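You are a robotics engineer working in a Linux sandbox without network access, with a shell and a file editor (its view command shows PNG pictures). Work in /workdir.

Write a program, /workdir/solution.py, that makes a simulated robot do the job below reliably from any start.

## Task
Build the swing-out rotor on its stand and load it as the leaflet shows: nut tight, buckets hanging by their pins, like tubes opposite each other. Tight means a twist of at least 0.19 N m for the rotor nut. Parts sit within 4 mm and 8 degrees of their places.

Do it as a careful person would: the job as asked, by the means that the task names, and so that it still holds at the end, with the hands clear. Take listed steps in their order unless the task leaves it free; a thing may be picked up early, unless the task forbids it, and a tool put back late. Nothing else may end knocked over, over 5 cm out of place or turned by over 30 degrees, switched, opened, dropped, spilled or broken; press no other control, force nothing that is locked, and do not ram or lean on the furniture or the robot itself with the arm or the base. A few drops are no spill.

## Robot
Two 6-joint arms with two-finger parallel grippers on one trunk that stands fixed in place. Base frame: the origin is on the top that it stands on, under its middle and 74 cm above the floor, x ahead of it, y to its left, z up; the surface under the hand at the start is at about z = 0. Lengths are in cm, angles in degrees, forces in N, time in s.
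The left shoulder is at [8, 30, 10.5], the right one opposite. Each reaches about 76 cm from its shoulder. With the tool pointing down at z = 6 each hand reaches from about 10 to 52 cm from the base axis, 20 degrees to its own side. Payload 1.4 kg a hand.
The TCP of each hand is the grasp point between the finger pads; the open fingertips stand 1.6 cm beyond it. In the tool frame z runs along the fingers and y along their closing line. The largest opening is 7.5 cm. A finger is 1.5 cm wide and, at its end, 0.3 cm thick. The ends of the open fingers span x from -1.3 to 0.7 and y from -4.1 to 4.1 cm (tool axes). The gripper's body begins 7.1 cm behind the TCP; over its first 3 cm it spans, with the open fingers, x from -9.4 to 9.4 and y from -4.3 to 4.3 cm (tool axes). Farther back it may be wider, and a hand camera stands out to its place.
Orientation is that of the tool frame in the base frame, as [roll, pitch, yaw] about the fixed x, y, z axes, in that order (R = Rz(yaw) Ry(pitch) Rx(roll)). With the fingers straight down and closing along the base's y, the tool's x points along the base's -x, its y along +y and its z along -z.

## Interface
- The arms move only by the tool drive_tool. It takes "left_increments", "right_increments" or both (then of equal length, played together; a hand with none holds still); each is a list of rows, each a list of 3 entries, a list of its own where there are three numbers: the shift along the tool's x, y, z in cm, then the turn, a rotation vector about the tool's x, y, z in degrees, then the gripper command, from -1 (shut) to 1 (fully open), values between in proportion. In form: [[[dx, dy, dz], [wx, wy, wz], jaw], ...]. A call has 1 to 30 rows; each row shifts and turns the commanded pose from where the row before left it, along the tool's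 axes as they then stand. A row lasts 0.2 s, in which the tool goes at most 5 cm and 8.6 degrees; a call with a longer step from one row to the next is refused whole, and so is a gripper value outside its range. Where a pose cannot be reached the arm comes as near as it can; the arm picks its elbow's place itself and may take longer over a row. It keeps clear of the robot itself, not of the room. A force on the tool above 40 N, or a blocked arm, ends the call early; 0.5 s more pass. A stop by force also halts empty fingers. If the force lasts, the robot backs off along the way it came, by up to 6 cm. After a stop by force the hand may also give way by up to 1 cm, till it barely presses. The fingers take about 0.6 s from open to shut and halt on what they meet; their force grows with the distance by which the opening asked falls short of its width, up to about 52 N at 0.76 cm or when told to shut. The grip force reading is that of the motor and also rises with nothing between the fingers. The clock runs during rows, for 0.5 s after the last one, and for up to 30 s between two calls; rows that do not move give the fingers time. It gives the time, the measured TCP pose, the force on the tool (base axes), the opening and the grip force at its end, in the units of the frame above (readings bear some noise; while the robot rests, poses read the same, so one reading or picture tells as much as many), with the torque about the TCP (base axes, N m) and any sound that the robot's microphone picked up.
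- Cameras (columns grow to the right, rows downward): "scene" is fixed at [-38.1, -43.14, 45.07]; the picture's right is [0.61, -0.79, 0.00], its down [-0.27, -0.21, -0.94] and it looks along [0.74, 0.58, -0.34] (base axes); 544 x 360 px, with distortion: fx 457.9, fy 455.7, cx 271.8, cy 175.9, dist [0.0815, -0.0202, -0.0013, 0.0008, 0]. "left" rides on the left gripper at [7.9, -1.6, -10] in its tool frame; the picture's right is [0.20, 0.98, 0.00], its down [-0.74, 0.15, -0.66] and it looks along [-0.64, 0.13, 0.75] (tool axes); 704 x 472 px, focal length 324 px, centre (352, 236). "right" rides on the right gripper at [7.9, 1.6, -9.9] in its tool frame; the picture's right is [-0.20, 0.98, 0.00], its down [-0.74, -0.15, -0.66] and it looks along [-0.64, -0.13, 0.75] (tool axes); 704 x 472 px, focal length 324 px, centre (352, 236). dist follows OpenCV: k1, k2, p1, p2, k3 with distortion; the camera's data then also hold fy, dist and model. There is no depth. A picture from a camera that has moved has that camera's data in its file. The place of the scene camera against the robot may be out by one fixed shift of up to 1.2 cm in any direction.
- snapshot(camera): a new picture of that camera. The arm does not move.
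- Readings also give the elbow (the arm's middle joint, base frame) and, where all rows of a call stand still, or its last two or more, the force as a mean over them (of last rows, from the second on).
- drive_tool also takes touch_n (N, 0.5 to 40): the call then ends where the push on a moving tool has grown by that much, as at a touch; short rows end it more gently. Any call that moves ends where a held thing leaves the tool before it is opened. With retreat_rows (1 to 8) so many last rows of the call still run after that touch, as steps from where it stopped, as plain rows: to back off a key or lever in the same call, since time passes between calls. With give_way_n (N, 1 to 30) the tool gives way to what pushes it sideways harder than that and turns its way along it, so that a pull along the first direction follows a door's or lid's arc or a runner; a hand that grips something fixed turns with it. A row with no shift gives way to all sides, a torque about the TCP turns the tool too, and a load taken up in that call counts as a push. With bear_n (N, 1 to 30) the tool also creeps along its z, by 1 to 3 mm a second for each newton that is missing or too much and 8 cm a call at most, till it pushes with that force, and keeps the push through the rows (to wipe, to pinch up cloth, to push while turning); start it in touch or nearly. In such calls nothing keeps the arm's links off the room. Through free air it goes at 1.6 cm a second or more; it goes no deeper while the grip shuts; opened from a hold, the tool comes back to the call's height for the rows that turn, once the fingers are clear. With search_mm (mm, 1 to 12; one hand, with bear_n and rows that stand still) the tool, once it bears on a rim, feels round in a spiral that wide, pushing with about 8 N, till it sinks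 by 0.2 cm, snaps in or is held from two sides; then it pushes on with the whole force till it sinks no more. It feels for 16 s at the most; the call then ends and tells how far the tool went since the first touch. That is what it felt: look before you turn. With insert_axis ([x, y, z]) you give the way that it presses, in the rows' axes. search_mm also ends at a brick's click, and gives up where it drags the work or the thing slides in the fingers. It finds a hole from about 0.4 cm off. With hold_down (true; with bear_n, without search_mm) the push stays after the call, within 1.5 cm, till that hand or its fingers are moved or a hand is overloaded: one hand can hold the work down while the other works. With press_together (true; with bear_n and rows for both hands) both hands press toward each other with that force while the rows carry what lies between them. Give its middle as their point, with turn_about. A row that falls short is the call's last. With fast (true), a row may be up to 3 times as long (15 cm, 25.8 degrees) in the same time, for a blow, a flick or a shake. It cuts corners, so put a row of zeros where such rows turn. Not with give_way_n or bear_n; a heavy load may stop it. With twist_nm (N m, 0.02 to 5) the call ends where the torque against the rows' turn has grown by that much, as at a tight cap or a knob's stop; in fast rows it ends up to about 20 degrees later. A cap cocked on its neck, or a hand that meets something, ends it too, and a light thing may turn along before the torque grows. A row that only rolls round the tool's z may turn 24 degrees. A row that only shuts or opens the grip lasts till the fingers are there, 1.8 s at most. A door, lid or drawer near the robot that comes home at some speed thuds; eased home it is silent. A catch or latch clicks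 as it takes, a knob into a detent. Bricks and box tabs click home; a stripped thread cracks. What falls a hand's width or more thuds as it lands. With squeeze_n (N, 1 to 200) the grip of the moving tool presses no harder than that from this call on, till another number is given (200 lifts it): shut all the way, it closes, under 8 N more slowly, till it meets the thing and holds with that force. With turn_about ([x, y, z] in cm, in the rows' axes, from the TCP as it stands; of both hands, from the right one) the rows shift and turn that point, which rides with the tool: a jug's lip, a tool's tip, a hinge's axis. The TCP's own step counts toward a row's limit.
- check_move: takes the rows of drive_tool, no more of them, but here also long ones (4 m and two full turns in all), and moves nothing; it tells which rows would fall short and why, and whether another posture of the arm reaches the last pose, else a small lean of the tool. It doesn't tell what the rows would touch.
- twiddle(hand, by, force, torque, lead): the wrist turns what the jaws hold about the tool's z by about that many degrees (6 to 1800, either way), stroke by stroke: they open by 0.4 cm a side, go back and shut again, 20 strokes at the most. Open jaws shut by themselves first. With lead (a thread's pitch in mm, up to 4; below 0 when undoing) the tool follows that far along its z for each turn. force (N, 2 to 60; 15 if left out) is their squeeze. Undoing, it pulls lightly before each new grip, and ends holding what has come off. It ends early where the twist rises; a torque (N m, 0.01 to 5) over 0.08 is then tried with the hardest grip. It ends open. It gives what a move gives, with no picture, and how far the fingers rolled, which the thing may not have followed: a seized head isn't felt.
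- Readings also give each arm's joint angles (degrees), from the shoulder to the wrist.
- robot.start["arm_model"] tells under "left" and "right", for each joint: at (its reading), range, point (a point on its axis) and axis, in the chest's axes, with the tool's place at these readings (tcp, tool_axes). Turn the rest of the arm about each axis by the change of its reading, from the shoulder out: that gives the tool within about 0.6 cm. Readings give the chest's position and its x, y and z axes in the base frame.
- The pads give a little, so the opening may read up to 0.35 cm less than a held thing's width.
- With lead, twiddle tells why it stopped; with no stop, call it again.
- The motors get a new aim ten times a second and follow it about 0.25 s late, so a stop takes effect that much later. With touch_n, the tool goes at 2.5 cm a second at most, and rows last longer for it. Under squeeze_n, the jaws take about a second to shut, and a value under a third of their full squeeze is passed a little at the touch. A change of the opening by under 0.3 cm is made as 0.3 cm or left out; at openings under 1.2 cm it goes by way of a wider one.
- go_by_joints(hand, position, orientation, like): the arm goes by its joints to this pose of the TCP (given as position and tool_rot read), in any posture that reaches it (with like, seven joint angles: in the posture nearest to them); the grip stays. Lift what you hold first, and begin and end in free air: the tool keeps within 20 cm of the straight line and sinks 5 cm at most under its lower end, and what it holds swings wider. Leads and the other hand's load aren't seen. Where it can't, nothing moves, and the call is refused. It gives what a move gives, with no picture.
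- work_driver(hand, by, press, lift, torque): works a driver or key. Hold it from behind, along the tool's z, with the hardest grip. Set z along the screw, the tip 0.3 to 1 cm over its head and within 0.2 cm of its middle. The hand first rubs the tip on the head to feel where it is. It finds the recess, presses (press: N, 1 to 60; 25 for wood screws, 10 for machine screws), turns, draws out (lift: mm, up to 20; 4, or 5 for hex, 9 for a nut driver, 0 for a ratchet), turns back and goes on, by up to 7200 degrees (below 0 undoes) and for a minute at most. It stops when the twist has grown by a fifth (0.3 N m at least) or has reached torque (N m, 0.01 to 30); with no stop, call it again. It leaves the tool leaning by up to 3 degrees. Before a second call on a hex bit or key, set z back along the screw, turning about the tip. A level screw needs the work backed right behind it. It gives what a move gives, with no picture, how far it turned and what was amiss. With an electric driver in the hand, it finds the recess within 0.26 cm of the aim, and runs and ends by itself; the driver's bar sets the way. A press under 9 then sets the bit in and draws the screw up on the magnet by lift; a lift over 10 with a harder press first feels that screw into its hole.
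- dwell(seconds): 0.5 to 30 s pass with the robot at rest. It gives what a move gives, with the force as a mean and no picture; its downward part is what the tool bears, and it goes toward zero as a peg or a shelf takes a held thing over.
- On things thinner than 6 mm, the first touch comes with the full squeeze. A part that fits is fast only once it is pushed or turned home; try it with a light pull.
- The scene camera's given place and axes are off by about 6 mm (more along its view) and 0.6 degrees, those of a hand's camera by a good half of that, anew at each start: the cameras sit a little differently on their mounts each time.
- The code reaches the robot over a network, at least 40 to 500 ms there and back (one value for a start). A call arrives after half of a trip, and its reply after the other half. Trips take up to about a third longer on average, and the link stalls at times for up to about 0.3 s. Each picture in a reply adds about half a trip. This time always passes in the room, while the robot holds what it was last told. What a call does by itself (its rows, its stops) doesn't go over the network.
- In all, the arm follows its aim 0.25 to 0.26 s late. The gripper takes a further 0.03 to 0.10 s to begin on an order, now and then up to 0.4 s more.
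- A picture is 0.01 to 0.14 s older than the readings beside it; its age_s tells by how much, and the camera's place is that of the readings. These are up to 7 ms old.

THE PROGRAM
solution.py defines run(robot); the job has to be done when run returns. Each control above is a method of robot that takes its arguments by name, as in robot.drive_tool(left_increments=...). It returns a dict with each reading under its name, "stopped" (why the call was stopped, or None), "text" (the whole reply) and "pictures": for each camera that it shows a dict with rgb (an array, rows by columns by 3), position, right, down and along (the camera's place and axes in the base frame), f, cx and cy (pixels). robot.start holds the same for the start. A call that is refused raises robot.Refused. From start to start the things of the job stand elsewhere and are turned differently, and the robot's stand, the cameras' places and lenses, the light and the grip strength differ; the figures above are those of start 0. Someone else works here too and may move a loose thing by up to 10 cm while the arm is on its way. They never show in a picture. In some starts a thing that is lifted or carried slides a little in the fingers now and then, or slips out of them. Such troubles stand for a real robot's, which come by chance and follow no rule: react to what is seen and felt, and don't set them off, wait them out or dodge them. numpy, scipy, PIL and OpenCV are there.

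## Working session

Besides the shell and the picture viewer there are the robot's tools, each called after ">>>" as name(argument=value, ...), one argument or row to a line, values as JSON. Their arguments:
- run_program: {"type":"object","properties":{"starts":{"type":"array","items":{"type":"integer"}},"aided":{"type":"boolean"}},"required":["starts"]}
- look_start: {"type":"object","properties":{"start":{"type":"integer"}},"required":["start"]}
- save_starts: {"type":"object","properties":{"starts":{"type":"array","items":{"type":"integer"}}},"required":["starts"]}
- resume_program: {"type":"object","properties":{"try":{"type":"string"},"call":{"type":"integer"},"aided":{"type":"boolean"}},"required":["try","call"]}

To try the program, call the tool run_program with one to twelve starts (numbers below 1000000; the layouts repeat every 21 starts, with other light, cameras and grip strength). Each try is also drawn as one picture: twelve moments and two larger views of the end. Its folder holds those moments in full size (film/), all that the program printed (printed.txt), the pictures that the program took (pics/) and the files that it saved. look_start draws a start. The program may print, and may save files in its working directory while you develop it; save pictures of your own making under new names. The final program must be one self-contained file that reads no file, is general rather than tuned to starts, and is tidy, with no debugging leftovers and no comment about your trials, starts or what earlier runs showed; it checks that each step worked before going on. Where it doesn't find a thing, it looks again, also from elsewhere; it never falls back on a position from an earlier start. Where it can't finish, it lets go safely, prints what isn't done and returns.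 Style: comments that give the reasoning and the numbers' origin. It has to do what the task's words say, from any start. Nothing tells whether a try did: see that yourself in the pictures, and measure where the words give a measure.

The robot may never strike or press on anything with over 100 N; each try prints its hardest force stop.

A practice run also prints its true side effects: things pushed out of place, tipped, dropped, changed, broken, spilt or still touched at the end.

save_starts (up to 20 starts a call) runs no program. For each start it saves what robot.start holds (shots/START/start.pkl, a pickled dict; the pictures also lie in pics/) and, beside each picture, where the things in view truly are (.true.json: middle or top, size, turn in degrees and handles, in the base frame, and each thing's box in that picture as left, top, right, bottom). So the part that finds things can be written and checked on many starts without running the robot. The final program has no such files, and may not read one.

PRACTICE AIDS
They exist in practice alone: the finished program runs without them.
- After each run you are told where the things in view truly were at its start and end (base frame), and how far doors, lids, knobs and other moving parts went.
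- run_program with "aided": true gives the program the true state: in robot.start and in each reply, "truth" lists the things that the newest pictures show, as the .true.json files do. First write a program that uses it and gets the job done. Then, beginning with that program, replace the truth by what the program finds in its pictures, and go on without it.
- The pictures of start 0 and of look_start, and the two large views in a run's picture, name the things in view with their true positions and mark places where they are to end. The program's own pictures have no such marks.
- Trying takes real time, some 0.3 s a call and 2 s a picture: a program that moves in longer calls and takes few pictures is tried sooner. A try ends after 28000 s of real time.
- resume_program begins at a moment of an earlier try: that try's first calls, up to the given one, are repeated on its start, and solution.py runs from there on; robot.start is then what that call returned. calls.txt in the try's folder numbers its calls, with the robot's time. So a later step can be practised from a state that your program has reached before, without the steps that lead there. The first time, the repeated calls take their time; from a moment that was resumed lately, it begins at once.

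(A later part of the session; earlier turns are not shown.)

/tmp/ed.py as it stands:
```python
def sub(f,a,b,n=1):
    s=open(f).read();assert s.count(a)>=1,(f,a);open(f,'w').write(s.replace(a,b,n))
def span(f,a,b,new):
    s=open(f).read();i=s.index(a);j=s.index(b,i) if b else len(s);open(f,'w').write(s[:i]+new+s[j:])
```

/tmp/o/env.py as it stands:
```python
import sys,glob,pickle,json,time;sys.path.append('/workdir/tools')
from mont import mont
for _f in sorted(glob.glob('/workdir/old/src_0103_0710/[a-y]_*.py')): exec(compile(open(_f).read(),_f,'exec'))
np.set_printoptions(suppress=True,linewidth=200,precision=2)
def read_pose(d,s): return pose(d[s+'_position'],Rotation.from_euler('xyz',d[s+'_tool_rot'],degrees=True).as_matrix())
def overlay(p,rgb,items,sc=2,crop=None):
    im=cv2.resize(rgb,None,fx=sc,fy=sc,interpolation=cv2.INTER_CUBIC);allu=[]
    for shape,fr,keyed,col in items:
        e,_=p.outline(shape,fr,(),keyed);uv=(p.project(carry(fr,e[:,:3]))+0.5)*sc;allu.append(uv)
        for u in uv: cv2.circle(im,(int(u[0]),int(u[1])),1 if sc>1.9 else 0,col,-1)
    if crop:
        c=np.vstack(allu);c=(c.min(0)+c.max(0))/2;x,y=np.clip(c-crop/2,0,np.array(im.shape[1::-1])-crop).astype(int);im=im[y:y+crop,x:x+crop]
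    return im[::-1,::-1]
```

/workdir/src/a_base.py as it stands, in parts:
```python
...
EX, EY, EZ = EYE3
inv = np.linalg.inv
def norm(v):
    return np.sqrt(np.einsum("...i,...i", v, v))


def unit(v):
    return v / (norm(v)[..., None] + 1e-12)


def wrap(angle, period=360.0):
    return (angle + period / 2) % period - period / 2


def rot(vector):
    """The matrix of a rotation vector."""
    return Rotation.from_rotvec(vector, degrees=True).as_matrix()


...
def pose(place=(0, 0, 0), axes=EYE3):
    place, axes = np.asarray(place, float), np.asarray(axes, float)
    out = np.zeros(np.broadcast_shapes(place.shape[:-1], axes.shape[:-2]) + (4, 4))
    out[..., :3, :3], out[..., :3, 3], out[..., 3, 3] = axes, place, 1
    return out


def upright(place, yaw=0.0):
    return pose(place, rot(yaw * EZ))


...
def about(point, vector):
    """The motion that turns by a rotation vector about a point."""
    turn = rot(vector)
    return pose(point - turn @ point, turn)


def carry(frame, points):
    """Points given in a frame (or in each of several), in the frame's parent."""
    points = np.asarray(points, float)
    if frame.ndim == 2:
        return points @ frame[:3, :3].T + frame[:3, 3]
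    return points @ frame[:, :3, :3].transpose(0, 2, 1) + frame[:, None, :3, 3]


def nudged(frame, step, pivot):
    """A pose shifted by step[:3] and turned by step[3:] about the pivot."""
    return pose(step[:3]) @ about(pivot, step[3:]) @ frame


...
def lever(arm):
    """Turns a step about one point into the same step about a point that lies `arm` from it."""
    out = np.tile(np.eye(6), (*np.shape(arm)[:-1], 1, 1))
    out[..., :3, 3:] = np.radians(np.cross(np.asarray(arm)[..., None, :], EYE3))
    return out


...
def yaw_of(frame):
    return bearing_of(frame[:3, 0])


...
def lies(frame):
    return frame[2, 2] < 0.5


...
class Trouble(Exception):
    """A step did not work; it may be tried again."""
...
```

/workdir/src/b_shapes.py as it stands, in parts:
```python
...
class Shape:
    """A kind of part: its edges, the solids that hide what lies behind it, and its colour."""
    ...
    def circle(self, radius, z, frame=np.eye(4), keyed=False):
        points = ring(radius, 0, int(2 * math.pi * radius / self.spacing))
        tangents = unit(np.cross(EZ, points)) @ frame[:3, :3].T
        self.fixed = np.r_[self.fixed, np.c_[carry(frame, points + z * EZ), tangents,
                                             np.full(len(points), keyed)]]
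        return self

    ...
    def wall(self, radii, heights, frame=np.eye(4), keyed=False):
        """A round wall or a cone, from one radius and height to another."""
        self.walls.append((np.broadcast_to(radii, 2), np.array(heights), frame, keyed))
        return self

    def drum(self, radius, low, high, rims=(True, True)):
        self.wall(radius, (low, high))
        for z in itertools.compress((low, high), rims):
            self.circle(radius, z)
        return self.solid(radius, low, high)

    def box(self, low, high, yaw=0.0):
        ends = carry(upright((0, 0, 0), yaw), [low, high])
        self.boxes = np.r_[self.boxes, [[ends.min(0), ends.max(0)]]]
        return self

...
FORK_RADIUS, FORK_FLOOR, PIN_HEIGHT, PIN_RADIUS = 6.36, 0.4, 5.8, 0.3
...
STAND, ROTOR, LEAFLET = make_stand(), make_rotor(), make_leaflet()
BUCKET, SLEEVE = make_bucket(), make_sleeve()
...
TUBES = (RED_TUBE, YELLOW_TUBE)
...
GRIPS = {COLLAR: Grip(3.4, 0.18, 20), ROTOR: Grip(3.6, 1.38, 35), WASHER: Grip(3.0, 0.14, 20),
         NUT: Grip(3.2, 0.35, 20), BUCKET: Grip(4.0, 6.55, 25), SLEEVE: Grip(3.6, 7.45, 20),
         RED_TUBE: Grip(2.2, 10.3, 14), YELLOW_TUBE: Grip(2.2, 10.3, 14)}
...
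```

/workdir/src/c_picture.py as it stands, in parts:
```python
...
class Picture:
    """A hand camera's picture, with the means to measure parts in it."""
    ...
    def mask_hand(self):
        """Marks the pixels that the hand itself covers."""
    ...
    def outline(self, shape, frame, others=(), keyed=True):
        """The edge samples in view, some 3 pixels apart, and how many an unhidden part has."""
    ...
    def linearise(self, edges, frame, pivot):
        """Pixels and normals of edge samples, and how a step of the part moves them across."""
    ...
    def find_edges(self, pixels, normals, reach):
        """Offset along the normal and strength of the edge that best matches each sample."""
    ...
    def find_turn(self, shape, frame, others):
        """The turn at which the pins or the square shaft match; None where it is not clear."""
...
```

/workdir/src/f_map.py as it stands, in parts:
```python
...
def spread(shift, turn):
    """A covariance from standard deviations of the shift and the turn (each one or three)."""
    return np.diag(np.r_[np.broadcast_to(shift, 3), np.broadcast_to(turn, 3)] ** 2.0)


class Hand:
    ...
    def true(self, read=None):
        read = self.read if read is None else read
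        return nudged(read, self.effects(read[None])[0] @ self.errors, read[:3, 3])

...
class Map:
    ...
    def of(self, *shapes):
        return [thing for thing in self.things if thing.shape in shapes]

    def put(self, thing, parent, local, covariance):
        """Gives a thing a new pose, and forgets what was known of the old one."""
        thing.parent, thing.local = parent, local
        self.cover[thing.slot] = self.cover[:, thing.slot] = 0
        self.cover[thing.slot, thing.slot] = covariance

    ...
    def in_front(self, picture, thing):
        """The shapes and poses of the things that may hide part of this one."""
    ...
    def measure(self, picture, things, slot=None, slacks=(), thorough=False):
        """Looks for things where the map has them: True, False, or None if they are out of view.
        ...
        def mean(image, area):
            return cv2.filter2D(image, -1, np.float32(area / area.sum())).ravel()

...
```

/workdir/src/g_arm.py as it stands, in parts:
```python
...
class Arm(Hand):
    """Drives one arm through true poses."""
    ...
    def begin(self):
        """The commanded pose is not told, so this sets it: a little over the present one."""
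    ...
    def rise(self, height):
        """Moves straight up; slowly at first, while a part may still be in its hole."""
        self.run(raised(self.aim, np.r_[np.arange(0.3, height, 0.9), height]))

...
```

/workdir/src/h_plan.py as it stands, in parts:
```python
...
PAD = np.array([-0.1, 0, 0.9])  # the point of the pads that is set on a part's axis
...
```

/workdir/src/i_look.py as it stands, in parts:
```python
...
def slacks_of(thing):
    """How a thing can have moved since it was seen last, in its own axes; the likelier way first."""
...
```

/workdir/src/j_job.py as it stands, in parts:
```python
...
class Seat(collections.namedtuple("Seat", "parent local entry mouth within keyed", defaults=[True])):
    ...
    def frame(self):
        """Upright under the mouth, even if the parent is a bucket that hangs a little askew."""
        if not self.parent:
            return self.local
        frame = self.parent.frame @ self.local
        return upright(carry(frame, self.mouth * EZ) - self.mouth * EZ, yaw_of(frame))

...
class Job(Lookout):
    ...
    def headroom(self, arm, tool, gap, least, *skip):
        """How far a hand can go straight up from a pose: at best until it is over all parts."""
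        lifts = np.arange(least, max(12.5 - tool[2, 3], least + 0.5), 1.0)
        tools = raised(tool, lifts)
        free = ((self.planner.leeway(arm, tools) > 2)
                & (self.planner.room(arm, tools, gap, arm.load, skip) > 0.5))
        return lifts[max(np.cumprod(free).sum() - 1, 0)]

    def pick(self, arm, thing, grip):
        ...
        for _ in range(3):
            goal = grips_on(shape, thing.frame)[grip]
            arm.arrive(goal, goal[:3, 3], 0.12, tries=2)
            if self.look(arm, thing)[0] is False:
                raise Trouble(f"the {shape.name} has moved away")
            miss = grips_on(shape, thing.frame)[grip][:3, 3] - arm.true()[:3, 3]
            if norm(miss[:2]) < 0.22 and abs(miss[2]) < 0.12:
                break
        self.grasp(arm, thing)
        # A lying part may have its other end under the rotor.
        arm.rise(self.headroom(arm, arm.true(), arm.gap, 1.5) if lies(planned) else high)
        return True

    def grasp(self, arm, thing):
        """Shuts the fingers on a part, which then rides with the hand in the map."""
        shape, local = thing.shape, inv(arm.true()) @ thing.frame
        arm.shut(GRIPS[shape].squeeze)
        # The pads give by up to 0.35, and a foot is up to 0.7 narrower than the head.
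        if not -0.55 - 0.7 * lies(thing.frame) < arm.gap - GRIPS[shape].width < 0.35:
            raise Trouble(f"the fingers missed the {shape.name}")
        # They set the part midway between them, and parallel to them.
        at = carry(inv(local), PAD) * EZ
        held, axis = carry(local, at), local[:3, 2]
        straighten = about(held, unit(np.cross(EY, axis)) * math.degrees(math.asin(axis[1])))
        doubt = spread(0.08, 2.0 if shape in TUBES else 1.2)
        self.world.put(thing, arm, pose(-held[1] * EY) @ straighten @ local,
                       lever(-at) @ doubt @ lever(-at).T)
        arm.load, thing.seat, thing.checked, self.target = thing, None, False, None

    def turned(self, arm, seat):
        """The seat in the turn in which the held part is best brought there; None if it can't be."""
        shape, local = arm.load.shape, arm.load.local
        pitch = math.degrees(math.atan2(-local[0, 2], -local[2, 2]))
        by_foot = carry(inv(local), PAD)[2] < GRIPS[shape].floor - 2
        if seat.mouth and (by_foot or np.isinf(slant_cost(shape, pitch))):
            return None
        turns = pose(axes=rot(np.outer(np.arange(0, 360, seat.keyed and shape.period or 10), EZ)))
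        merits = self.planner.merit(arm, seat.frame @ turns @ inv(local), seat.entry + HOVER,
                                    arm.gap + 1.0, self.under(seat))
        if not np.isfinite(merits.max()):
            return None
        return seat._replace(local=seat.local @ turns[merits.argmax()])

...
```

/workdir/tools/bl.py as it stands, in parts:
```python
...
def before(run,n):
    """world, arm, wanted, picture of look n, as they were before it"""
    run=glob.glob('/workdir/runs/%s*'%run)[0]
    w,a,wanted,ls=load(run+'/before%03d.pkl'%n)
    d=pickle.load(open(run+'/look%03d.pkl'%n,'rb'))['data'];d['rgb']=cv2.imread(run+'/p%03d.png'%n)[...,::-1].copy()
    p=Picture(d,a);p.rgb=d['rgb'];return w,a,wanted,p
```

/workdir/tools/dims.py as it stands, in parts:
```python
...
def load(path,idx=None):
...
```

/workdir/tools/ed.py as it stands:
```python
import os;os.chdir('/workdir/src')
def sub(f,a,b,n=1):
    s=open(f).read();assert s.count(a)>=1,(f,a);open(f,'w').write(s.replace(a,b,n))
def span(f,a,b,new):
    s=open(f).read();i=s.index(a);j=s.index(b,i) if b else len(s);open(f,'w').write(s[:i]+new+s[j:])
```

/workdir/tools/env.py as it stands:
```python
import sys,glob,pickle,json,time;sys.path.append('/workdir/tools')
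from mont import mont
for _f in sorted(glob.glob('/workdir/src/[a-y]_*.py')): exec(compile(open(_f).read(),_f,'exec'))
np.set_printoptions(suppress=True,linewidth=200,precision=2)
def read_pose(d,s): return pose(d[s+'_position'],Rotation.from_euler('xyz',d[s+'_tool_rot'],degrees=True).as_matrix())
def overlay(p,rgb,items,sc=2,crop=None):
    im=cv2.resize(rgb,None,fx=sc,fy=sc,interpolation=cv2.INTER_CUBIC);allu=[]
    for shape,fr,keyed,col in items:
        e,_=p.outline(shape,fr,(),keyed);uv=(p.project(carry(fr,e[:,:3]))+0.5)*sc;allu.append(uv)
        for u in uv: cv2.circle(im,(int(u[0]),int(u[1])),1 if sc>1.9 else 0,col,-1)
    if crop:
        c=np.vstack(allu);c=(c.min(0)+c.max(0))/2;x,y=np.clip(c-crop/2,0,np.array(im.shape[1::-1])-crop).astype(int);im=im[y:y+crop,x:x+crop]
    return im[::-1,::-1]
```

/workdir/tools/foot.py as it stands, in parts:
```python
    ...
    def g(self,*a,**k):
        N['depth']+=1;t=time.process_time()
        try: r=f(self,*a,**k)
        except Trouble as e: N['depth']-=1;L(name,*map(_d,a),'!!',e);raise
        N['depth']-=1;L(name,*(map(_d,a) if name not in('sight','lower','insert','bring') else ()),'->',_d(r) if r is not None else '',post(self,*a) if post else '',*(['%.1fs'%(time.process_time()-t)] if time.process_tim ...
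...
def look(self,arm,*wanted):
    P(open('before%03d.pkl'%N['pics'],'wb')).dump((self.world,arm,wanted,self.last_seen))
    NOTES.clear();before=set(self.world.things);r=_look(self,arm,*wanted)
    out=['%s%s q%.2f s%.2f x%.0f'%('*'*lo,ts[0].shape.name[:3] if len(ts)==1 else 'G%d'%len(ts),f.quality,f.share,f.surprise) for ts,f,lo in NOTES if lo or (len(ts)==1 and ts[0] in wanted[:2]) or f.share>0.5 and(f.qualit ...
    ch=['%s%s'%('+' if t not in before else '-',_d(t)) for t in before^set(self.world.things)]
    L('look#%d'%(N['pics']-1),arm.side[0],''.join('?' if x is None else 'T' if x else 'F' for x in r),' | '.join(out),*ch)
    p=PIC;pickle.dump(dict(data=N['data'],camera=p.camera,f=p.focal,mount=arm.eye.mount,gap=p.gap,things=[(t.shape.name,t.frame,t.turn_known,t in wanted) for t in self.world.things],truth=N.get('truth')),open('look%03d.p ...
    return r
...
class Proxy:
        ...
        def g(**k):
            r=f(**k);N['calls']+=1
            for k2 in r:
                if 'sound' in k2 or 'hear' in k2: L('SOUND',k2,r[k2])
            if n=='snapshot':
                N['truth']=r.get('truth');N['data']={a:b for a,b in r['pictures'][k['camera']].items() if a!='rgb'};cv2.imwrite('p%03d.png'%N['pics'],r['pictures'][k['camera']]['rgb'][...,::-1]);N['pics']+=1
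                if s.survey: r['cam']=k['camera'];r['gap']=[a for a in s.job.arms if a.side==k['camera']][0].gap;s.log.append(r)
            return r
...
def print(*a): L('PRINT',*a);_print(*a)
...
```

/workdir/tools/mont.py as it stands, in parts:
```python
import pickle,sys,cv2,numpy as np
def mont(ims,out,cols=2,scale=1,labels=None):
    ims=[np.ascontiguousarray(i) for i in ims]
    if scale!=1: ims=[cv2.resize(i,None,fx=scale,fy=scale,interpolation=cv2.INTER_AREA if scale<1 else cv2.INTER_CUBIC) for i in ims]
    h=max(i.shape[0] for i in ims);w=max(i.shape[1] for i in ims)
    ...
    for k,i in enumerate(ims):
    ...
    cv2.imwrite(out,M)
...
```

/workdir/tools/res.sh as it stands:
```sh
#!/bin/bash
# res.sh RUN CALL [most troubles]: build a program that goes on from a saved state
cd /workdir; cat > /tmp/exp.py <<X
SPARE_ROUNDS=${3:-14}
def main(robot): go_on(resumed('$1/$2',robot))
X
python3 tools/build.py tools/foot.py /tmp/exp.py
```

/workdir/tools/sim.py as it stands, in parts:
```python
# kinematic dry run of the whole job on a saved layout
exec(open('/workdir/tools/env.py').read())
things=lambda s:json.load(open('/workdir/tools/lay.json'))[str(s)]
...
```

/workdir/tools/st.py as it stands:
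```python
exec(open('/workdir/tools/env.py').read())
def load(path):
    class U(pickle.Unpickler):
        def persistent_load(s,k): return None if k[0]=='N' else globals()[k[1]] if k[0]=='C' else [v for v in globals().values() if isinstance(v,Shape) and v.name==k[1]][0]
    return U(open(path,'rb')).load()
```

```bash
cd /workdir && grep -n -B5 -A3 "PRINT the pins" runs/035_start116/dev.txt | grep -v "state saved" | cut -c1-200; n=$(grep -n "PRINT the pins" runs/035_start116/dev.txt | tail -1 | cut -d: -f1); sed -n "$((n+3)),$((n+16))p" runs/035_start116/dev.txt | cut -c1-200; echo; head -32 runs/035_start98/dev.txt | cut -c1-330
```

```text
204- 428  search (bucket) -> True 
205- 428  plan bucket[62.4 20.9  0. ] seat(rotor [43.4 18.5  2.8]) -> (2.73,L,(34,8),seat(rotor [43.4 18.5  2.8])) 
206- 430   look#89 l T buc q0.84 s0.84 x4
207- 430  pick L bucket[62.4 20.9  0. ] (34,8) !! the pins of the bucket are not seen
208: 430  PRINT the pins of the bucket are not seen
209- 432  recover ->  
211- 432  search (bucket) -> True 
212- 432  plan bucket[62.4 20.9  0. ] seat(rotor [43.4 18.5  2.8]) -> (1.55,L,(1,8),seat(rotor [43.4 18.5  2.8])) 
213- 434   look#90 l T buc q0.82 s0.86 x13
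214- 434  pick L bucket[62.4 20.9  0. ] (1,8) !! the pins of the bucket are not seen
215: 434  PRINT the pins of the bucket are not seen
216- 436  recover ->  
218- 436  search (bucket) -> True 
219- 436  plan bucket[62.4 20.9  0. ] seat(rotor [43.4 18.5  2.8]) -> (0.76,L,(32,8),seat(rotor [43.4 18.5  2.8])) 
220- 438   look#91 l T buc q0.86 s0.86 x12
221- 438  pick L bucket[62.4 20.9  0. ] (32,8) !! the pins of the bucket are not seen
222: 438  PRINT the pins of the bucket are not seen
223- 440  recover ->  
225- 440  search (bucket) -> True 
 440  search (bucket) -> True 
 440  plan bucket[62.4 20.9  0. ] seat(rotor [43.4 18.5  2.8]) -> (-0.02,L,(2,9),seat(table [34. 52.  0.])) 
 442   look#92 l T buc q0.70 s0.82 x11 | *buc q0.80 s0.82 x1 | buc q0.77 s0.83 x4
 442  pick L bucket[62.3 20.8  0. ] (2,9) -> False gap 5.52 posture [-9. 57. 11. 34. 42.]
 442  === state saved
 442  search (bucket) -> True 
 442  plan bucket[62.3 20.8  0. ] seat(rotor [43.4 18.5  2.8]) -> (0.03,L,(32,9),seat(table [34. 52.  0.])) 
 444   look#93 l T buc q0.83 s0.86 x5
 447   arrive z8.1 [-1.3  2.4  5.7] [-1.1 -0.6 -0.9] rot 0.2
 448   look#94 l T buc q0.84 s1.00 x21 | *buc q0.87 s1.00 x1
 450  pick L bucket[62.1 20.8  3.9] (32,9) -> True gap 3.89 posture [-10.  56.  12.  36.  42.]
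 452     look#95 l T buc q0.62 s0.79 x30 | *buc q0.66 s0.79 x2
 452    sight ->  rel [-0.04  0.02  2.29] tilt 0.7 twist 0.2 F [3.1, 0.5, -0.2]
 452   bring -> seat(table [34. 52.  0.]) posture [38. 35. 10.  1. 42.]

  45  survey ->   56.5s
  45  leaflet[60.7 19.3 -0.1]/7y-88 stand[28.1 28.8  0. ]/5y-31 sleeve[43.  21.3  0. ]/8 sleeve[27.3  5.5  0. ]/8 sleeve[19. 14.  0.]/6 bucket[51.1 66.1 -0. ]/6 rotor[21.4 47.9  0. ]/8y2 red tube[40.8 -4.1  0.7]/7 yellow tube[40.7  0.4  0.7]/9 nut[28.9 -3.  -0. ]/7 collar[33.5 11.  -0. ]/8 yellow tube[40.7  4.9  0.7]/8 washer[13
  45  [array([ 0.6, -0.3, -0. ,  5. ,  1.3,  0.9]), array([ 0.3,  0.2,  0.2,  0.6, -0. ,  1.4])]
  45  search .. -> True 
  45  === state saved
  48   look#21 l T sta q0.82 s0.89 x5
  50   look#22 l T sta q0.79 s0.92 x24 | *sta q0.81 s0.92 x8
  50  inspect stand[28.  28.8  0.1] 2 -> ((),())  2.3s
  50  === state saved
  50  search (collar) -> True 
  50  plan collar[33.5 11.  -0. ] seat(stand [28.  28.8  6.7]) -> (5.14,L,(34,4),seat(stand [28.  28.8  6.7])) 
  52   look#23 l T col q0.82 s1.00 x2
  54   look#24 l F col q0.00 s1.00 x0 -collar[33.5 11.  -0. ] +collar[27.5 12.   0. ]
  54  pick L collar[33.5 11.  -0. ] (34,4) !! the collar is not where it was
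  54  PRINT the collar is not where it was
  56  recover ->  
  56  === state saved
  56  search (collar) -> True 
  56  plan collar[27.5 12.   0. ] seat(stand [28.  28.8  6.7]) -> (4.38,L,(10,2),seat(stand [28.  28.8  6.7])) 
  58   look#25 l F *sta q0.71 s0.44 x18 | col q0.10 s1.00 x4 +collar[24.8 12.6 -0. ] -collar[27.4 12.   0. ]
  58  pick L collar[27.4 12.   0. ] (10,2) !! the collar is not where it was
  58  PRINT the collar is not where it was
  60  recover ->  
  60  === state saved
  60  search (collar) -> True 
  60  plan collar[24.8 12.6 -0. ] seat(stand [28.2 29.   6.6]) -> (4.13,L,(33,1),seat(stand [28.2 29.   6.6])) 
  62   look#26 l T col q0.80 s1.00 x6
  64   look#27 l T col q0.77 s1.00 x5
  67   arrive z1.6 [ 0.9  0.9 -4.1] [-0.   0.3 -1.8] rot 0.3
  68   look#28 l T col q0.68 s1.00 x6 | *col q0.79 s1.00 x4
  69   arrive z1.6 [-0.3  0.1 -2.3] rot 0.2
  70   look#29 l T *sle q0.85 s0.56 x6 | *sle q0.81 s0.71 x7 | col q0.74 s1.00 x2
```

```bash
cd /workdir && python3 tools/show.py 035_start116 89 90 91 92 93 -w 5 -s 2 -c 320 -n 1
```

```text
(no output)
```

View /workdir/pics/show.png

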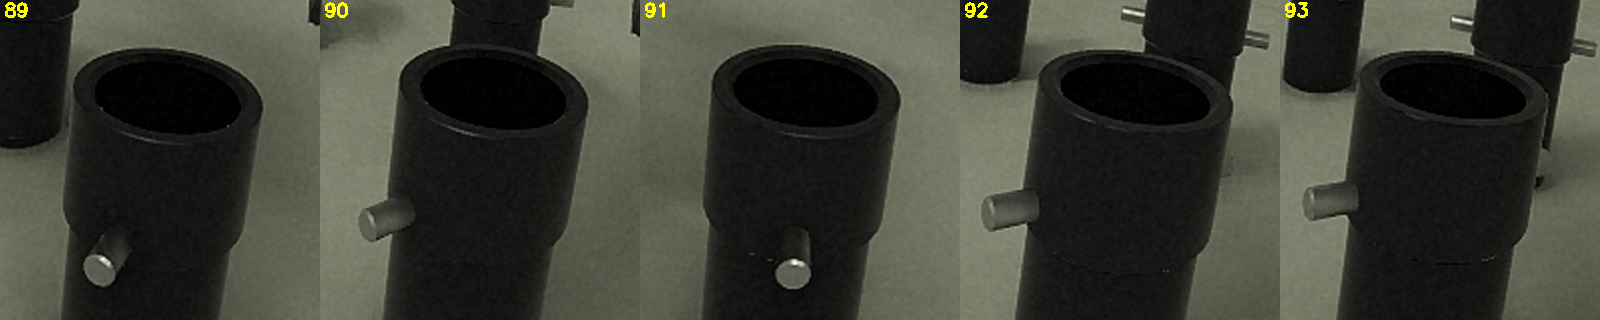

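```bash
cd /workdir && cat tools/bl.py tools/env.py; cat > /tmp/ft.py <<'E'
exec(open('/workdir/tools/bl.py').read())
E
sed -n 1,5p /tmp/ft.py
```

```text
exec(open('/workdir/tools/st.py').read())
def before(run,n):
    """world, arm, wanted, picture of look n, as they were before it"""
    run=glob.glob('/workdir/runs/%s*'%run)[0]
    w,a,wanted,ls=load(run+'/before%03d.pkl'%n)
    d=pickle.load(open(run+'/look%03d.pkl'%n,'rb'))['data'];d['rgb']=cv2.imread(run+'/p%03d.png'%n)[...,::-1].copy()
    p=Picture(d,a);p.rgb=d['rgb'];return w,a,wanted,p
import sys,glob,pickle,json,time;sys.path.append('/workdir/tools')
from mont import mont
for _f in sorted(glob.glob('/workdir/src/[a-y]_*.py')): exec(compile(open(_f).read(),_f,'exec'))
np.set_printoptions(suppress=True,linewidth=200,precision=2)
def read_pose(d,s): return pose(d[s+'_position'],Rotation.from_euler('xyz',d[s+'_tool_rot'],degrees=True).as_matrix())
def overlay(p,rgb,items,sc=2,crop=None):
    im=cv2.resize(rgb,None,fx=sc,fy=sc,interpolation=cv2.INTER_CUBIC);allu=[]
    for shape,fr,keyed,col in items:
        e,_=p.outline(shape,fr,(),keyed);uv=(p.project(carry(fr,e[:,:3]))+0.5)*sc;allu.append(uv)
        for u in uv: cv2.circle(im,(int(u[0]),int(u[1])),1 if sc>1.9 else 0,col,-1)
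    if crop:
        c=np.vstack(allu);c=(c.min(0)+c.max(0))/2;x,y=np.clip(c-crop/2,0,np.array(im.shape[1::-1])-crop).astype(int);im=im[y:y+crop,x:x+crop]
    return im[::-1,::-1]
exec(open('/workdir/tools/bl.py').read())
```

```bash
cd /workdir && cat > /tmp/ft.py <<'E'
exec(open('/workdir/tools/bl.py').read())
def ft(self, shape, frame, others):
        turns = np.arange(0, shape.period, 2.5)
        merits = np.zeros(len(turns));cnt=merits*0
        for k, turn in enumerate(turns):
            turned = frame @ upright((0, 0, 0), turn)
            edges = self.outline(shape, turned, others)[0]
            edges = edges[edges[:, 6] > 0];cnt[k]=len(edges)
            if len(edges):
                offsets, strength = self.find_edges(*self.linearise(edges, turned, EZ)[:2], 2)
                merits[k] = np.sum(np.minimum(strength / (3 * self.grain), 1)
                                   * np.exp(-(offsets / 0.9) ** 2) - 0.25)
        b=merits.argmax();print('best',turns[b],merits[max(b-3,0):b+4],'n',cnt[b],'rival',merits[abs(wrap(turns - turns[b], shape.period)) > 14].max(),'grain',self.grain)
        return turns[b]
ims=[]
for n in (89,90,91,92):
    w,a,wanted,p=before('035_start116',n);t=wanted[0]
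    w.begin(p);w.measure(p,[t],t.slot,slacks_of(t),True)
    tu=ft(p,t.shape,t.frame,w.in_front(p,t));print(norm(t.place-p.camera[:3,3]))
    ims.append(overlay(p,p.rgb,[(BUCKET,t.frame@upright((0,0,0),tu),True,(0,255,0))],3,480))
cv2.imwrite('/workdir/pics/show.png',np.hstack(ims)[...,::-1])
E
python3 /tmp/ft.py
```

```text
best 62.5 [-3.97  0.31  0.88  1.6  -1.38 -2.71 -1.04] n 22.0 rival -1.1447496550420446 grain 2.7526092529296875
19.375209298272104
best 60.0 [-3.15 -3.63 -2.49  3.56  0.7   0.43 -0.89] n 22.0 rival 2.1863614518373784 grain 2.514781951904297
19.273971119662637
best 62.5 [-4.24 -3.54  1.53  2.13 -1.46 -1.15 -2.66] n 23.0 rival -2.0682464146332133 grain 3.091726303100586
19.29275677399528
best 57.5 [-4.46 -5.9   1.94 11.81 -1.01 -3.75 -1.47] n 34.0 rival -0.3559279546392788 grain 2.45312237739563
18.353714451106242
```

View /workdir/pics/show.png

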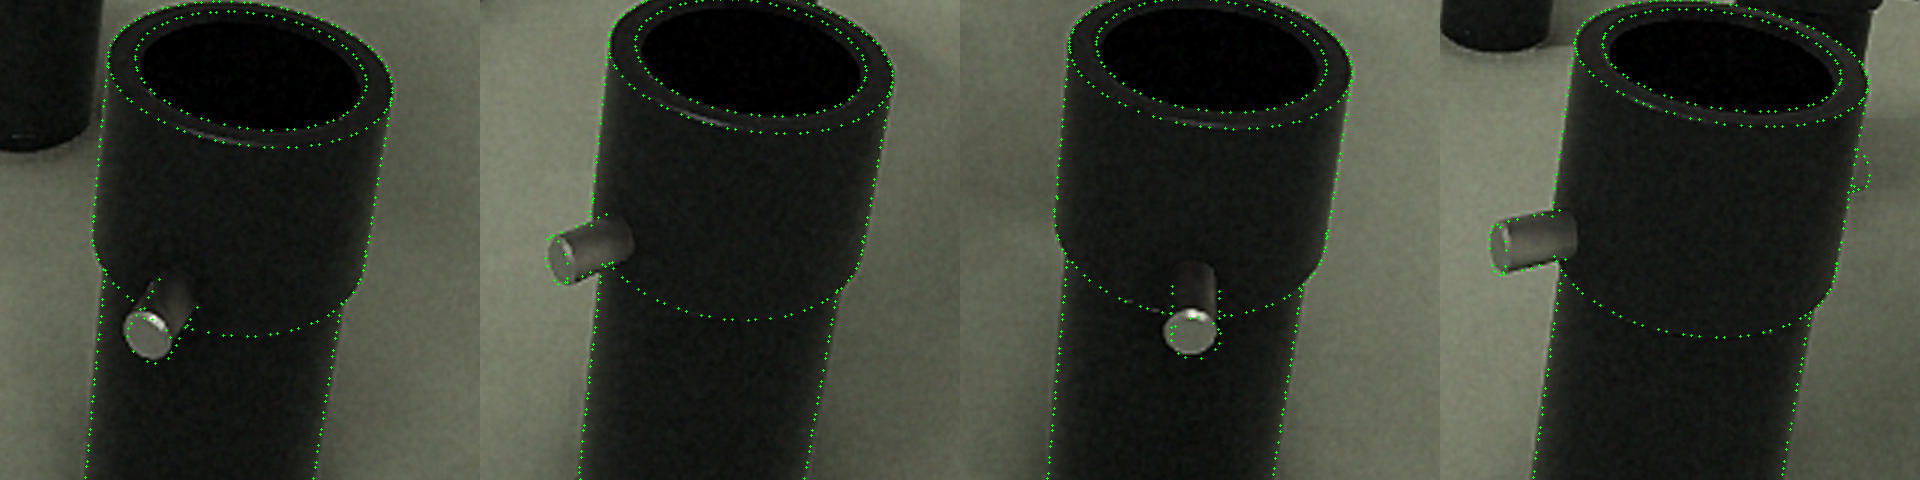

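```bash
cd /workdir && cat > /tmp/ft2.py <<'E'
exec(open('/workdir/tools/env.py').read())
SH={v.name:v for v in list(globals().values()) if isinstance(v,Shape)}
class H: pass
def mk(L):
    bucket = Shape("bucket", 4, 2.0, 8.0, None, 180)
    bucket.drum(1.754, 0.1, 5.31, (True, False)).drum(2.0, 5.31, 8.0).circle(1.63, 8.0)
    for side in (90, -90):
        pin = pose(PIN_HEIGHT * EZ, rot(side * EX))
        bucket.wall(0.29, (2.0, L), pin, True).circle(0.29, L, pin, True)
    bucket.box((-0.18, -L+.05, PIN_HEIGHT - 0.18), (0.18, L-.05, PIN_HEIGHT + 0.18))
    return bucket
VAR={2.9:mk(2.9),2.85:mk(2.85)}
def ft(self, shape, frame, others):
        turns = np.arange(0, shape.period, 2.5);dist=norm(carry(frame,5.8*EZ)-self.camera[:3,3])
        tol=[0.9,max(0.9,0.07*self.focal/dist),max(0.9,0.1*self.focal/dist)]
        merits = np.zeros((3,len(turns)))
        for k, turn in enumerate(turns):
            turned = frame @ upright((0, 0, 0), turn)
            edges = self.outline(shape, turned, others)[0]
            edges = edges[edges[:, 6] > 0]
            if len(edges):
                pn=self.linearise(edges, turned, EZ)[:2]
                for j,t in enumerate(tol):
                    offsets, strength = self.find_edges(*pn, round(2*t))
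                    merits[j,k] = np.sum(np.minimum(strength / (3 * self.grain), 1) * np.exp(-(offsets / t) ** 2) - 0.25)
        out=[]
        for m in merits:
            b=m.argmax();r=m[abs(wrap(turns - turns[b], shape.period)) > 14].max()
            out.append((wrap(turns[b],180),m[b],r))
        return out,dist
rng=np.random.default_rng(int(sys.argv[1]));res=[];fs=sorted(glob.glob('/workdir/runs/03[45]*/look*.pkl'));t0=time.time()
for f in rng.permutation(fs):
    if time.time()-t0>240: break
    d=pickle.load(open(f,'rb'))
    c=[i for i,(n,fr,tk,w) in enumerate(d['things']) if n=='bucket' and tk and abs(fr[2,3])<0.3 and fr[2,2]>.9 and norm(fr[:3,3]-d['camera'][:3,3])<33]
    if not c: continue
    h=H();h.eye=H();h.eye.mount=h.eye.given_mount=d['mount'];h.gap=d['gap']
    p=Picture(dict(d['data'],rgb=cv2.imread(f.replace('look','p').replace('.pkl','.png'))[...,::-1].copy()),h);p.camera=d['camera'];p.mask_hand()
    for i in c:
        fr=d['things'][i][1];oth=[(SH[o[0]],o[1]) for j,o in enumerate(d['things']) if j!=i and norm(o[1][:3,3]-fr[:3,3])<20 and o[0]!='leaflet']
        fit=p.fit([(BUCKET,fr,oth,False)],carry(fr,4*EZ),spread(.1,.3))
        if not fit or fit.quality<.5 or fit.share<.4: continue
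        off=rng.uniform(-1.25,1.25);fr=nudged(fr,fit.step,carry(fr,4*EZ))@upright((0,0,0),off)
        row=[]
        for L,s in VAR.items(): o,dist=ft(p,s,fr,oth);row+=o
        res.append((dist,np.array(row)))
pickle.dump(res,open('/tmp/ft%s.pkl'%sys.argv[1],'wb'))
E
export OMP_NUM_THREADS=1 OPENBLAS_NUM_THREADS=1; python3 /tmp/ft2.py 1 & python3 /tmp/ft2.py 2; wait
cat > /tmp/ft3.py <<'E'
import pickle,numpy as np
r=pickle.load(open('/tmp/ft1.pkl','rb'))+pickle.load(open('/tmp/ft2.pkl','rb'));d=np.array([x[0] for x in r]);a=np.array([x[1] for x in r])
for lo,hi in((0,16),(16,22),(22,40)):
    s=a[(d>lo)&(d<=hi)];ok=s[...,1]>np.maximum(3,1.4*s[...,2]+1);right=abs(s[...,0])<8
    print(lo,hi,len(s),'found',(ok&right).sum(0),'wrong',(ok&~right).sum(0),'merit',s[...,1].mean(0).round(1))
E
python3 /tmp/ft3.py
```

```text
Traceback (most recent call last):
  File "/tmp/ft2.py", line 41, in <module>
    fit=p.fit([(BUCKET,fr,oth,False)],carry(fr,4*EZ),spread(.1,.3))
  File "/workdir/src/c_picture.py", line 244, in fit
    merit += 0.35 * self.colour_across(parts[0][0], pixels, normals, sides)
                    ~~~~~~~~~~~~~~~~~~^^^^^^^^^^^^^^^^^^^^^^^^^^^^^^^^^^^^^
  File "/workdir/src/c_picture.py", line 202, in colour_across
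    tint = pick_pixels(self.colour(shape), beside, cv2.INTER_NEAREST, beyond=math.nan)
                       ~~~~~~~~~~~^^^^^^^
  File "/workdir/src/c_picture.py", line 102, in colour
    tone = self.tone - self.table_tone.astype(np.float32)
                       ^^^^^^^^^^^^^^^^^^^^^^
AttributeError: 'NoneType' object has no attribute 'astype'
Traceback (most recent call last):
  File "/tmp/ft2.py", line 41, in <module>
    fit=p.fit([(BUCKET,fr,oth,False)],carry(fr,4*EZ),spread(.1,.3))
  File "/workdir/src/c_picture.py", line 244, in fit
    merit += 0.35 * self.colour_across(parts[0][0], pixels, normals, sides)
                    ~~~~~~~~~~~~~~~~~~^^^^^^^^^^^^^^^^^^^^^^^^^^^^^^^^^^^^^
  File "/workdir/src/c_picture.py", line 202, in colour_across
    tint = pick_pixels(self.colour(shape), beside, cv2.INTER_NEAREST, beyond=math.nan)
                       ~~~~~~~~~~~^^^^^^^
  File "/workdir/src/c_picture.py", line 102, in colour
    tone = self.tone - self.table_tone.astype(np.float32)
                       ^^^^^^^^^^^^^^^^^^^^^^
AttributeError: 'NoneType' object has no attribute 'astype'
Traceback (most recent call last):
  File "/tmp/ft3.py", line 2, in <module>
    r=pickle.load(open('/tmp/ft1.pkl','rb'))+pickle.load(open('/tmp/ft2.pkl','rb'));d=np.array([x[0] for x in r]);a=np.array([x[1] for x in r])
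                  ~~~~^^^^^^^^^^^^^^^^^^^^^
FileNotFoundError: [Errno 2] No such file or directory: '/tmp/ft1.pkl'
```

```bash
cd /workdir && sed -i "s/p.camera=d\['camera'\];p.mask_hand()/p.camera=d['camera'];p.mask_hand();h.eye.table_tint=p.greenest();p.expose()/" /tmp/ft2.py; export OMP_NUM_THREADS=1 OPENBLAS_NUM_THREADS=1; python3 /tmp/ft2.py 1 & python3 /tmp/ft2.py 2; wait; python3 /tmp/ft3.py
```

```text
0 16 274 found [265 274 272 253 274 271] wrong [0 0 0 0 0 0] merit [10.7 16.  18.2  9.  14.7 17.3]
16 22 176 found [156 172 171 141 169 171] wrong [0 0 0 0 0 0] merit [ 8.4 11.5 13.8  6.1  9.4 12. ]
22 40 628 found [400 402 443 357 360 403] wrong [56 56 56 56 56 56] merit [5.4 5.5 6.7 4.7 4.8 6.2]
```

```bash
cd /workdir && cp -r src old/src_run035 && cat > /tmp/e.py <<'E'
exec(open('/workdir/tools/ed.py').read())
sub('c_picture.py','''        merits = np.zeros(len(turns))
        for k, turn''','''        merits = np.zeros(len(turns))
        # In pixels, the 0.8 mm by which a pin's tip may be off between two of these turns.
        blur = max(0.9, 0.08 * self.focal / norm(carry(frame, shape.landmark) - self.camera[:3, 3]))
        for k, turn''')
sub('c_picture.py','''                offsets, strength = self.find_edges(*self.linearise(edges, turned, EZ)[:2], 2)
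                merits[k] = np.sum(np.minimum(strength / (3 * self.grain), 1)
                                   * np.exp(-(offsets / 0.9) ** 2) - 0.25)''','''                pixels, normals, _ = self.linearise(edges, turned, EZ)
                offsets, strength = self.find_edges(pixels, normals, round(2 * blur))
                merits[k] = np.sum(np.minimum(strength / (3 * self.grain), 1)
                                   * np.exp(-(offsets / blur) ** 2) - 0.25)''')
E
python3 /tmp/e.py; cat > /tmp/ft4.py <<'E'
exec(open('/workdir/tools/bl.py').read())
import re
for n in (89,90,91):
    w,a,wanted,p=before('035_start116',n);t=wanted[0];w.begin(p);w.measure(p,[t],t.slot,slacks_of(t),True);print(p.find_turn(t.shape,t.frame,w.in_front(p,t)),end=' ')
for r in sorted(glob.glob('/workdir/runs/03[245]*')):
    if not glob.glob(r+'/dev.txt'): continue
    ns=re.findall(r'look#(\d+) . T sta',open(r+'/dev.txt').read())[:2];print(r[-8:],end=': ')
    for n in ns:
        try: w,a,wanted,p=before(r.split('/')[-1],int(n))
        except Exception as e: print('x',end=' ');continue
        t=wanted[0];w.begin(p);w.measure(p,[t],t.slot,slacks_of(t),True);print(p.find_turn(t.shape,t.frame,w.in_front(p,t)),'k' if t.turn_known else 'u',end='  ')
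E
python3 /tmp/ft4.py
```

```text
60.0 60.0 60.0 _start61: 0.0 k  0.0 k  _start62: 52.5 u  85.0 k  _start63: 87.5 k  0.0 k  _start64: 0.0 k  0.0 k  _start65: 2.5 k  2.5 k  _start67: 42.5 u  0.0 k  _start78: 87.5 u  0.0 k  _start80: 2.5 k  0.0 k  start100: _start87: _start89: 0.0 k  87.5 k  _start90: _start91: 0.0 k  0.0 k  _start92: 52.5 u  85.0 k  _start93: _start94: _start95: _start96: _start97: 40.0 u  0.0 k  _start98: 0.0 k  0.0 k  start108: 87.5 k  87.5 k  start111: 0.0 k  87.5 k  start114: 22.5 u  0.0 k  start115: 27.5 u  0.0 k  start116: 60.0 u  0.0 k  start117: 87.5 k  2.5 k  start121: 10.0 u  0.0 k  _start98: 0.0 k  0.0 k  
```

```bash
cd /workdir && cat > /tmp/ft5.py <<'E'
exec(open('/workdir/tools/bl.py').read())
import re
new=Picture.find_turn
src=open('/workdir/old/src_run035/c_picture.py').read();g=dict(globals());exec(src,g);old=g['Picture'].find_turn
for r in sorted(glob.glob('/workdir/runs/03[245]*')):
    if not glob.glob(r+'/state0[4-9]*'): continue
    ns=re.findall(r'look#(\d+) . T sta',open(r+'/dev.txt').read())[:2];print(r[-8:],end=': ')
    for n in ns:
      for f in (old,new):
        Picture.find_turn=f
        w,a,wanted,p=before(r.split('/')[-1],int(n))
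        t=wanted[0];w.begin(p);w.measure(p,[t],t.slot,slacks_of(t),True);w.turn(p,t);print('%.1f'%(yaw_of(t.frame)%90),end=' ')
      print('|',end=' ')
    j=load(sorted(glob.glob(r+'/state*'))[-1]);print('final stand %.1f rotor %.1f'%tuple(yaw_of(j.world.of(s)[0].frame)%90 for s in (STAND,ROTOR)))
E
python3 /tmp/ft5.py
```

```text
_start61: 33.1 33.1 | 33.3 33.3 | final stand 33.4 rotor 32.6
_start62: 6.1 6.1 | 9.0 8.6 | final stand 7.8 rotor 6.9
_start63: 77.6 77.6 | 77.7 77.7 | final stand 77.1 rotor 76.8
_start64: 60.1 60.1 | 60.4 60.4 | final stand 63.4 rotor 59.4
_start65: 75.6 75.6 | 75.4 75.4 | final stand 75.5 rotor 73.5
_start67: 88.3 88.3 | 87.8 87.8 | final stand 83.9 rotor 84.1
_start78: 45.6 45.8 | 48.3 48.3 | final stand 49.0 rotor 47.7
_start80: 17.2 17.2 | 14.1 14.1 | final stand 12.1 rotor 11.7
_start89: 16.9 16.9 | 16.5 16.5 | final stand 13.6 rotor 14.3
_start91: 75.7 75.7 | 75.9 75.9 | final stand 77.7 rotor 74.5
_start92: 41.1 41.1 | 40.7 40.7 | final stand 41.1 rotor 41.3
_start97: 5.6 5.6 | 5.6 5.6 | final stand 5.7 rotor 5.9
_start98: 56.8 56.8 | 56.8 56.8 | final stand 60.8 rotor 59.9
start108: 13.3 13.3 | 12.8 12.8 | final stand 7.1 rotor 7.9
start111: 24.9 24.9 | 24.4 24.4 | final stand 25.5 rotor 25.4
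start114: 12.7 12.7 | 15.3 15.3 | final stand 13.9 rotor 13.6
start115: 55.5 54.3 | 55.6 55.6 | final stand 50.2 rotor 51.4
start116: 28.9 28.9 | 32.7 32.7 | final stand 34.4 rotor 33.2
start117: 62.9 62.9 | 63.0 63.0 | final stand 62.1 rotor 61.1
start121: 81.7 81.7 | 82.2 82.2 | final stand 79.4 rotor 78.5
_start98: 58.9 58.9 | 59.2 59.2 | final stand 58.4 rotor 58.1
```

```bash
cd /workdir && cat > /tmp/e.py <<'E'
exec(open('/workdir/tools/ed.py').read())
span('j_job.py','''        self.grasp(arm, thing)
        # A lying part''','''    def turned(self''','''        self.grasp(arm, thing)
        if lies(planned):  # it may have jammed askew, and its other end may be under the rotor
            self.look(arm, thing)
            high = self.headroom(arm, arm.true(), arm.gap, 1.5)
        arm.rise(high)
        return True

    def grasp(self, arm, thing):
        """Shuts the fingers on a part, which then rides with the hand in the map."""
        shape, local, fallen = thing.shape, inv(arm.true()) @ thing.frame, lies(thing.frame)
        arm.shut(GRIPS[shape].squeeze)
        # The pads give by up to 0.35. A lying part may be held by its narrower foot, or askew.
        if not -0.55 - 0.7 * fallen < arm.gap - GRIPS[shape].width < 0.35 + 1.8 * fallen:
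            raise Trouble(f"the fingers missed the {shape.name}")
        # They set the part midway between them and turn it parallel to them, if it is nearly so.
        at = carry(inv(local), PAD) * EZ
        held, axis = carry(local, at), local[:3, 2]
        askew = unit(np.cross(EY, axis)) * math.degrees(math.asin(axis[1]))
        left = askew / 2 * (norm(askew) > 12)
        local = pose(-held[1] * EY) @ about(held, askew - left) @ local
        doubt = spread(0.08 + 0.02 * norm(left), 2.0 if shape in TUBES else 1.2)
        doubt[3:, 3:] += np.outer(left @ local[:3, :3], left @ local[:3, :3])
        self.world.put(thing, arm, local, lever(-at) @ doubt @ lever(-at).T)
        arm.load, thing.seat, thing.checked, self.target = thing, None, False, None

''')
E
cat tools/ed.py; python3 /tmp/e.py; grep -n -A4 "def turned" src/j_job.py; cat >> tools/foot.py <<'E'
_shut=Arm.shut
def shut(self,sq):
    _shut(self,sq)
    if sq<30: L('shut gap',self.gap)
Arm.shut=shut
E
bash tools/res.sh 035_start114 540 3
```

```text
import os;os.chdir('/workdir/src')
def sub(f,a,b,n=1):
    s=open(f).read();assert s.count(a)>=1,(f,a);open(f,'w').write(s.replace(a,b,n))
def span(f,a,b,new):
    s=open(f).read();i=s.index(a);j=s.index(b,i) if b else len(s);open(f,'w').write(s[:i]+new+s[j:])
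283:    def turned(self, arm, seat):
284-        """The seat in the turn in which the held part is best brought there; None if it can't be."""
285-        shape, local = arm.load.shape, arm.load.local
286-        pitch = math.degrees(math.atan2(-local[0, 2], -local[2, 2]))
287-        by_foot = carry(inv(local), PAD)[2] < GRIPS[shape].floor - 2
2596 lines
```

>>> resume_program(
  try="035_start114",
  call=540,
)

```text
start 114: the program ran to its end; ended at 1118 s after 58 calls; force stops 0; side effects: none; picture: runs/036_start114/film.png
truly, at the start (base frame, cm): rotor stand middle [39.9, 17.5, 6.3], turned -77.0 degrees; collar middle [22.6, 19.7, 0.6], turned 104.0 degrees; rotor middle [30.5, 35.0, 1.3], turned -90.0 degrees; thick washer middle [29.3, 5.5, 0.4], turned -5.0 degrees; swing bucket middle [12.3, 42.4, 4.0], turned 40.0 degrees; tube sleeve middle [10.4, 2.3, 4.3], turned 121.0 degrees; yellow tube middle [39.3, 4.0, 6.6], turned -96.0 degrees; tube sleeve middle [17.5, -23.3, 4.3], turned 54.0 degrees; red tube middle [37.9, -9.1, 6.6], turned -96.0 degrees; swing bucket middle [46.6, 43.1, 4.0], turned -81.0 degrees; tube sleeve middle [14.0, 12.6, 4.3], turned 169.0 degrees; yellow tube middle [38.8, -0.3, 6.6], turned -96.0 degrees; swing bucket middle [44.8, 31.3, 4.0], turned 2.0 degrees; tube sleeve middle [40.5, -20.3, 4.3], turned 80.0 degrees; red tube middle [38.4, -4.7, 6.6], turned -96.0 degrees; rotor nut middle [24.7, -10.6, 0.9], turned -55.0 degrees
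truly, at the end (base frame, cm): rotor stand middle [39.9, 17.6, 6.3], turned -77.0 degrees; collar middle [39.9, 17.6, 7.2], turned 109.0 degrees; rotor middle [39.9, 17.6, 9.1], turned -77.0 degrees; thick washer middle [39.8, 17.6, 10.8], turned 43.0 degrees; swing bucket middle [46.1, 18.9, 6.7], turned 13.0 degrees; tube sleeve middle [10.4, 2.3, 4.3], turned 121.0 degrees; yellow tube middle [39.3, 4.0, 6.6], turned -96.0 degrees; swing bucket middle [41.3, 11.4, 6.7], turned -77.0 degrees; red tube middle [37.9, -9.1, 6.6], turned -96.0 degrees; swing bucket middle [26.7, 8.4, 2.0], turned -135.0 degrees; tube sleeve middle [14.0, 12.6, 4.3], turned 169.0 degrees; yellow tube middle [38.8, -0.3, 6.6], turned -96.0 degrees; swing bucket middle [38.5, 23.8, 6.7], turned -78.0 degrees; tube sleeve middle [40.5, -20.3, 4.3], turned 80.0 degrees; red tube middle [38.4, -4.7, 6.6], turned -96.0 degrees; rotor nut middle [39.9, 17.6, 12.1], turned -8.0 degrees
the bucket has slid too far in the fingers
there is no place to put the bucket
there is no place to put the bucket
there is no place to put the bucket
there is no place to put the bucket
there is no place to put the bucket
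there is no place to put the bucket
there is no place to put the bucket
there is no place to put the bucket
there is no place to put the bucket
there is no place to put the bucket
there is no place to put the bucket
there is no place to put the bucket
there is no place to put the bucket
there is no place to put the bucket
Stuck too much has gone wrong
```

```bash
cd /workdir && grep -v "state saved" runs/036_start114/dev.txt | head -40 | cut -c1-200; ls runs/036_start114/p*.png; python3 tools/show.py 036_start114 $(ls runs/036_start114/p0*.png | sed 's/.*p0*\([0-9]\+\).png/\1/' | tail -6) -w 3 -s 0.75
```

```text
 542   look#0 l   +bucket[66.2 44.   1.8]
 542  search (bucket) -> True 
 542  plan bucket[66.2 44.   1.8] seat(rotor [33.9 16.2  2.9]) -> (-31.57,L,(5,14),seat(rotor [33.9 16.2  2.9])) 
 544   look#1 l T buc q0.92 s0.63 x6
 546   look#2 l T buc q0.79 s1.00 x11
 549   arrive z2.7 [-2.   1.2 -7.5] [-0.4 -0.4 -1.9] rot 0.1
 550   look#3 l T buc q0.75 s1.00 x27 | *buc q0.74 s1.00 x0
 551   arrive z2.7 [-0.4  0.1  2. ] rot 0.1
 552   look#4 l T buc q0.74 s0.99 x11 | *buc q0.79 s1.00 x1
 553   arrive z2.7 [0.3 0.2 2.6] rot 0.3
 554   look#5 l T buc q0.76 s0.97 x5
 555   shut gap 4.64
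 556   look#6 l T buc q0.59 s0.81 x5
 557  pick L bucket[65.7 42.3 10.2] (5,14) -> True gap 4.64 posture [ 15.  54.  11. -41.  41.]
 557  plan bucket[30.3 11.3  1.7] seat(rotor [33.9 16.2  2.9]) -> (-1.04,L,(0,1),seat(rotor [33.9 16.2  2.9])) 
 560     look#7 l T *G8 q0.61 s0.30 x9 | *rot q0.78 s0.65 x7 | buc q0.53 s0.75 x21 | *buc q0.63 s0.83 x10
 560    sight ->  rel [0.17 0.42 0.14] tilt 76.7 twist 2.1 F [-1.3, 3.5, -1.2]
 560   bring L seat(table [30.3 11.3  1.7]) !! the bucket has slid too far in the fingers
 560  insert L seat(table [30.3 11.3  1.7]) !! the bucket has slid too far in the fingers
 560  PRINT the bucket has slid too far in the fingers
 562  recover ->  
 562  PRINT there is no place to put the bucket
 564  recover ->  
 564  PRINT there is no place to put the bucket
 566  recover ->  
 566  PRINT there is no place to put the bucket
 568  recover ->  
 568  PRINT there is no place to put the bucket
 570  recover ->  
 570  PRINT there is no place to put the bucket
 572  recover ->  
 572  PRINT there is no place to put the bucket
 574  recover ->  
 574  PRINT there is no place to put the bucket
 576  recover ->  
 576  PRINT there is no place to put the bucket
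 578  recover ->  
 578  PRINT there is no place to put the bucket
 580  recover ->  
 580  PRINT there is no place to put the bucket
runs/036_start114/p000.png
runs/036_start114/p001.png
runs/036_start114/p002.png
runs/036_start114/p003.png
runs/036_start114/p004.png
runs/036_start114/p005.png
runs/036_start114/p006.png
runs/036_start114/p007.png
```

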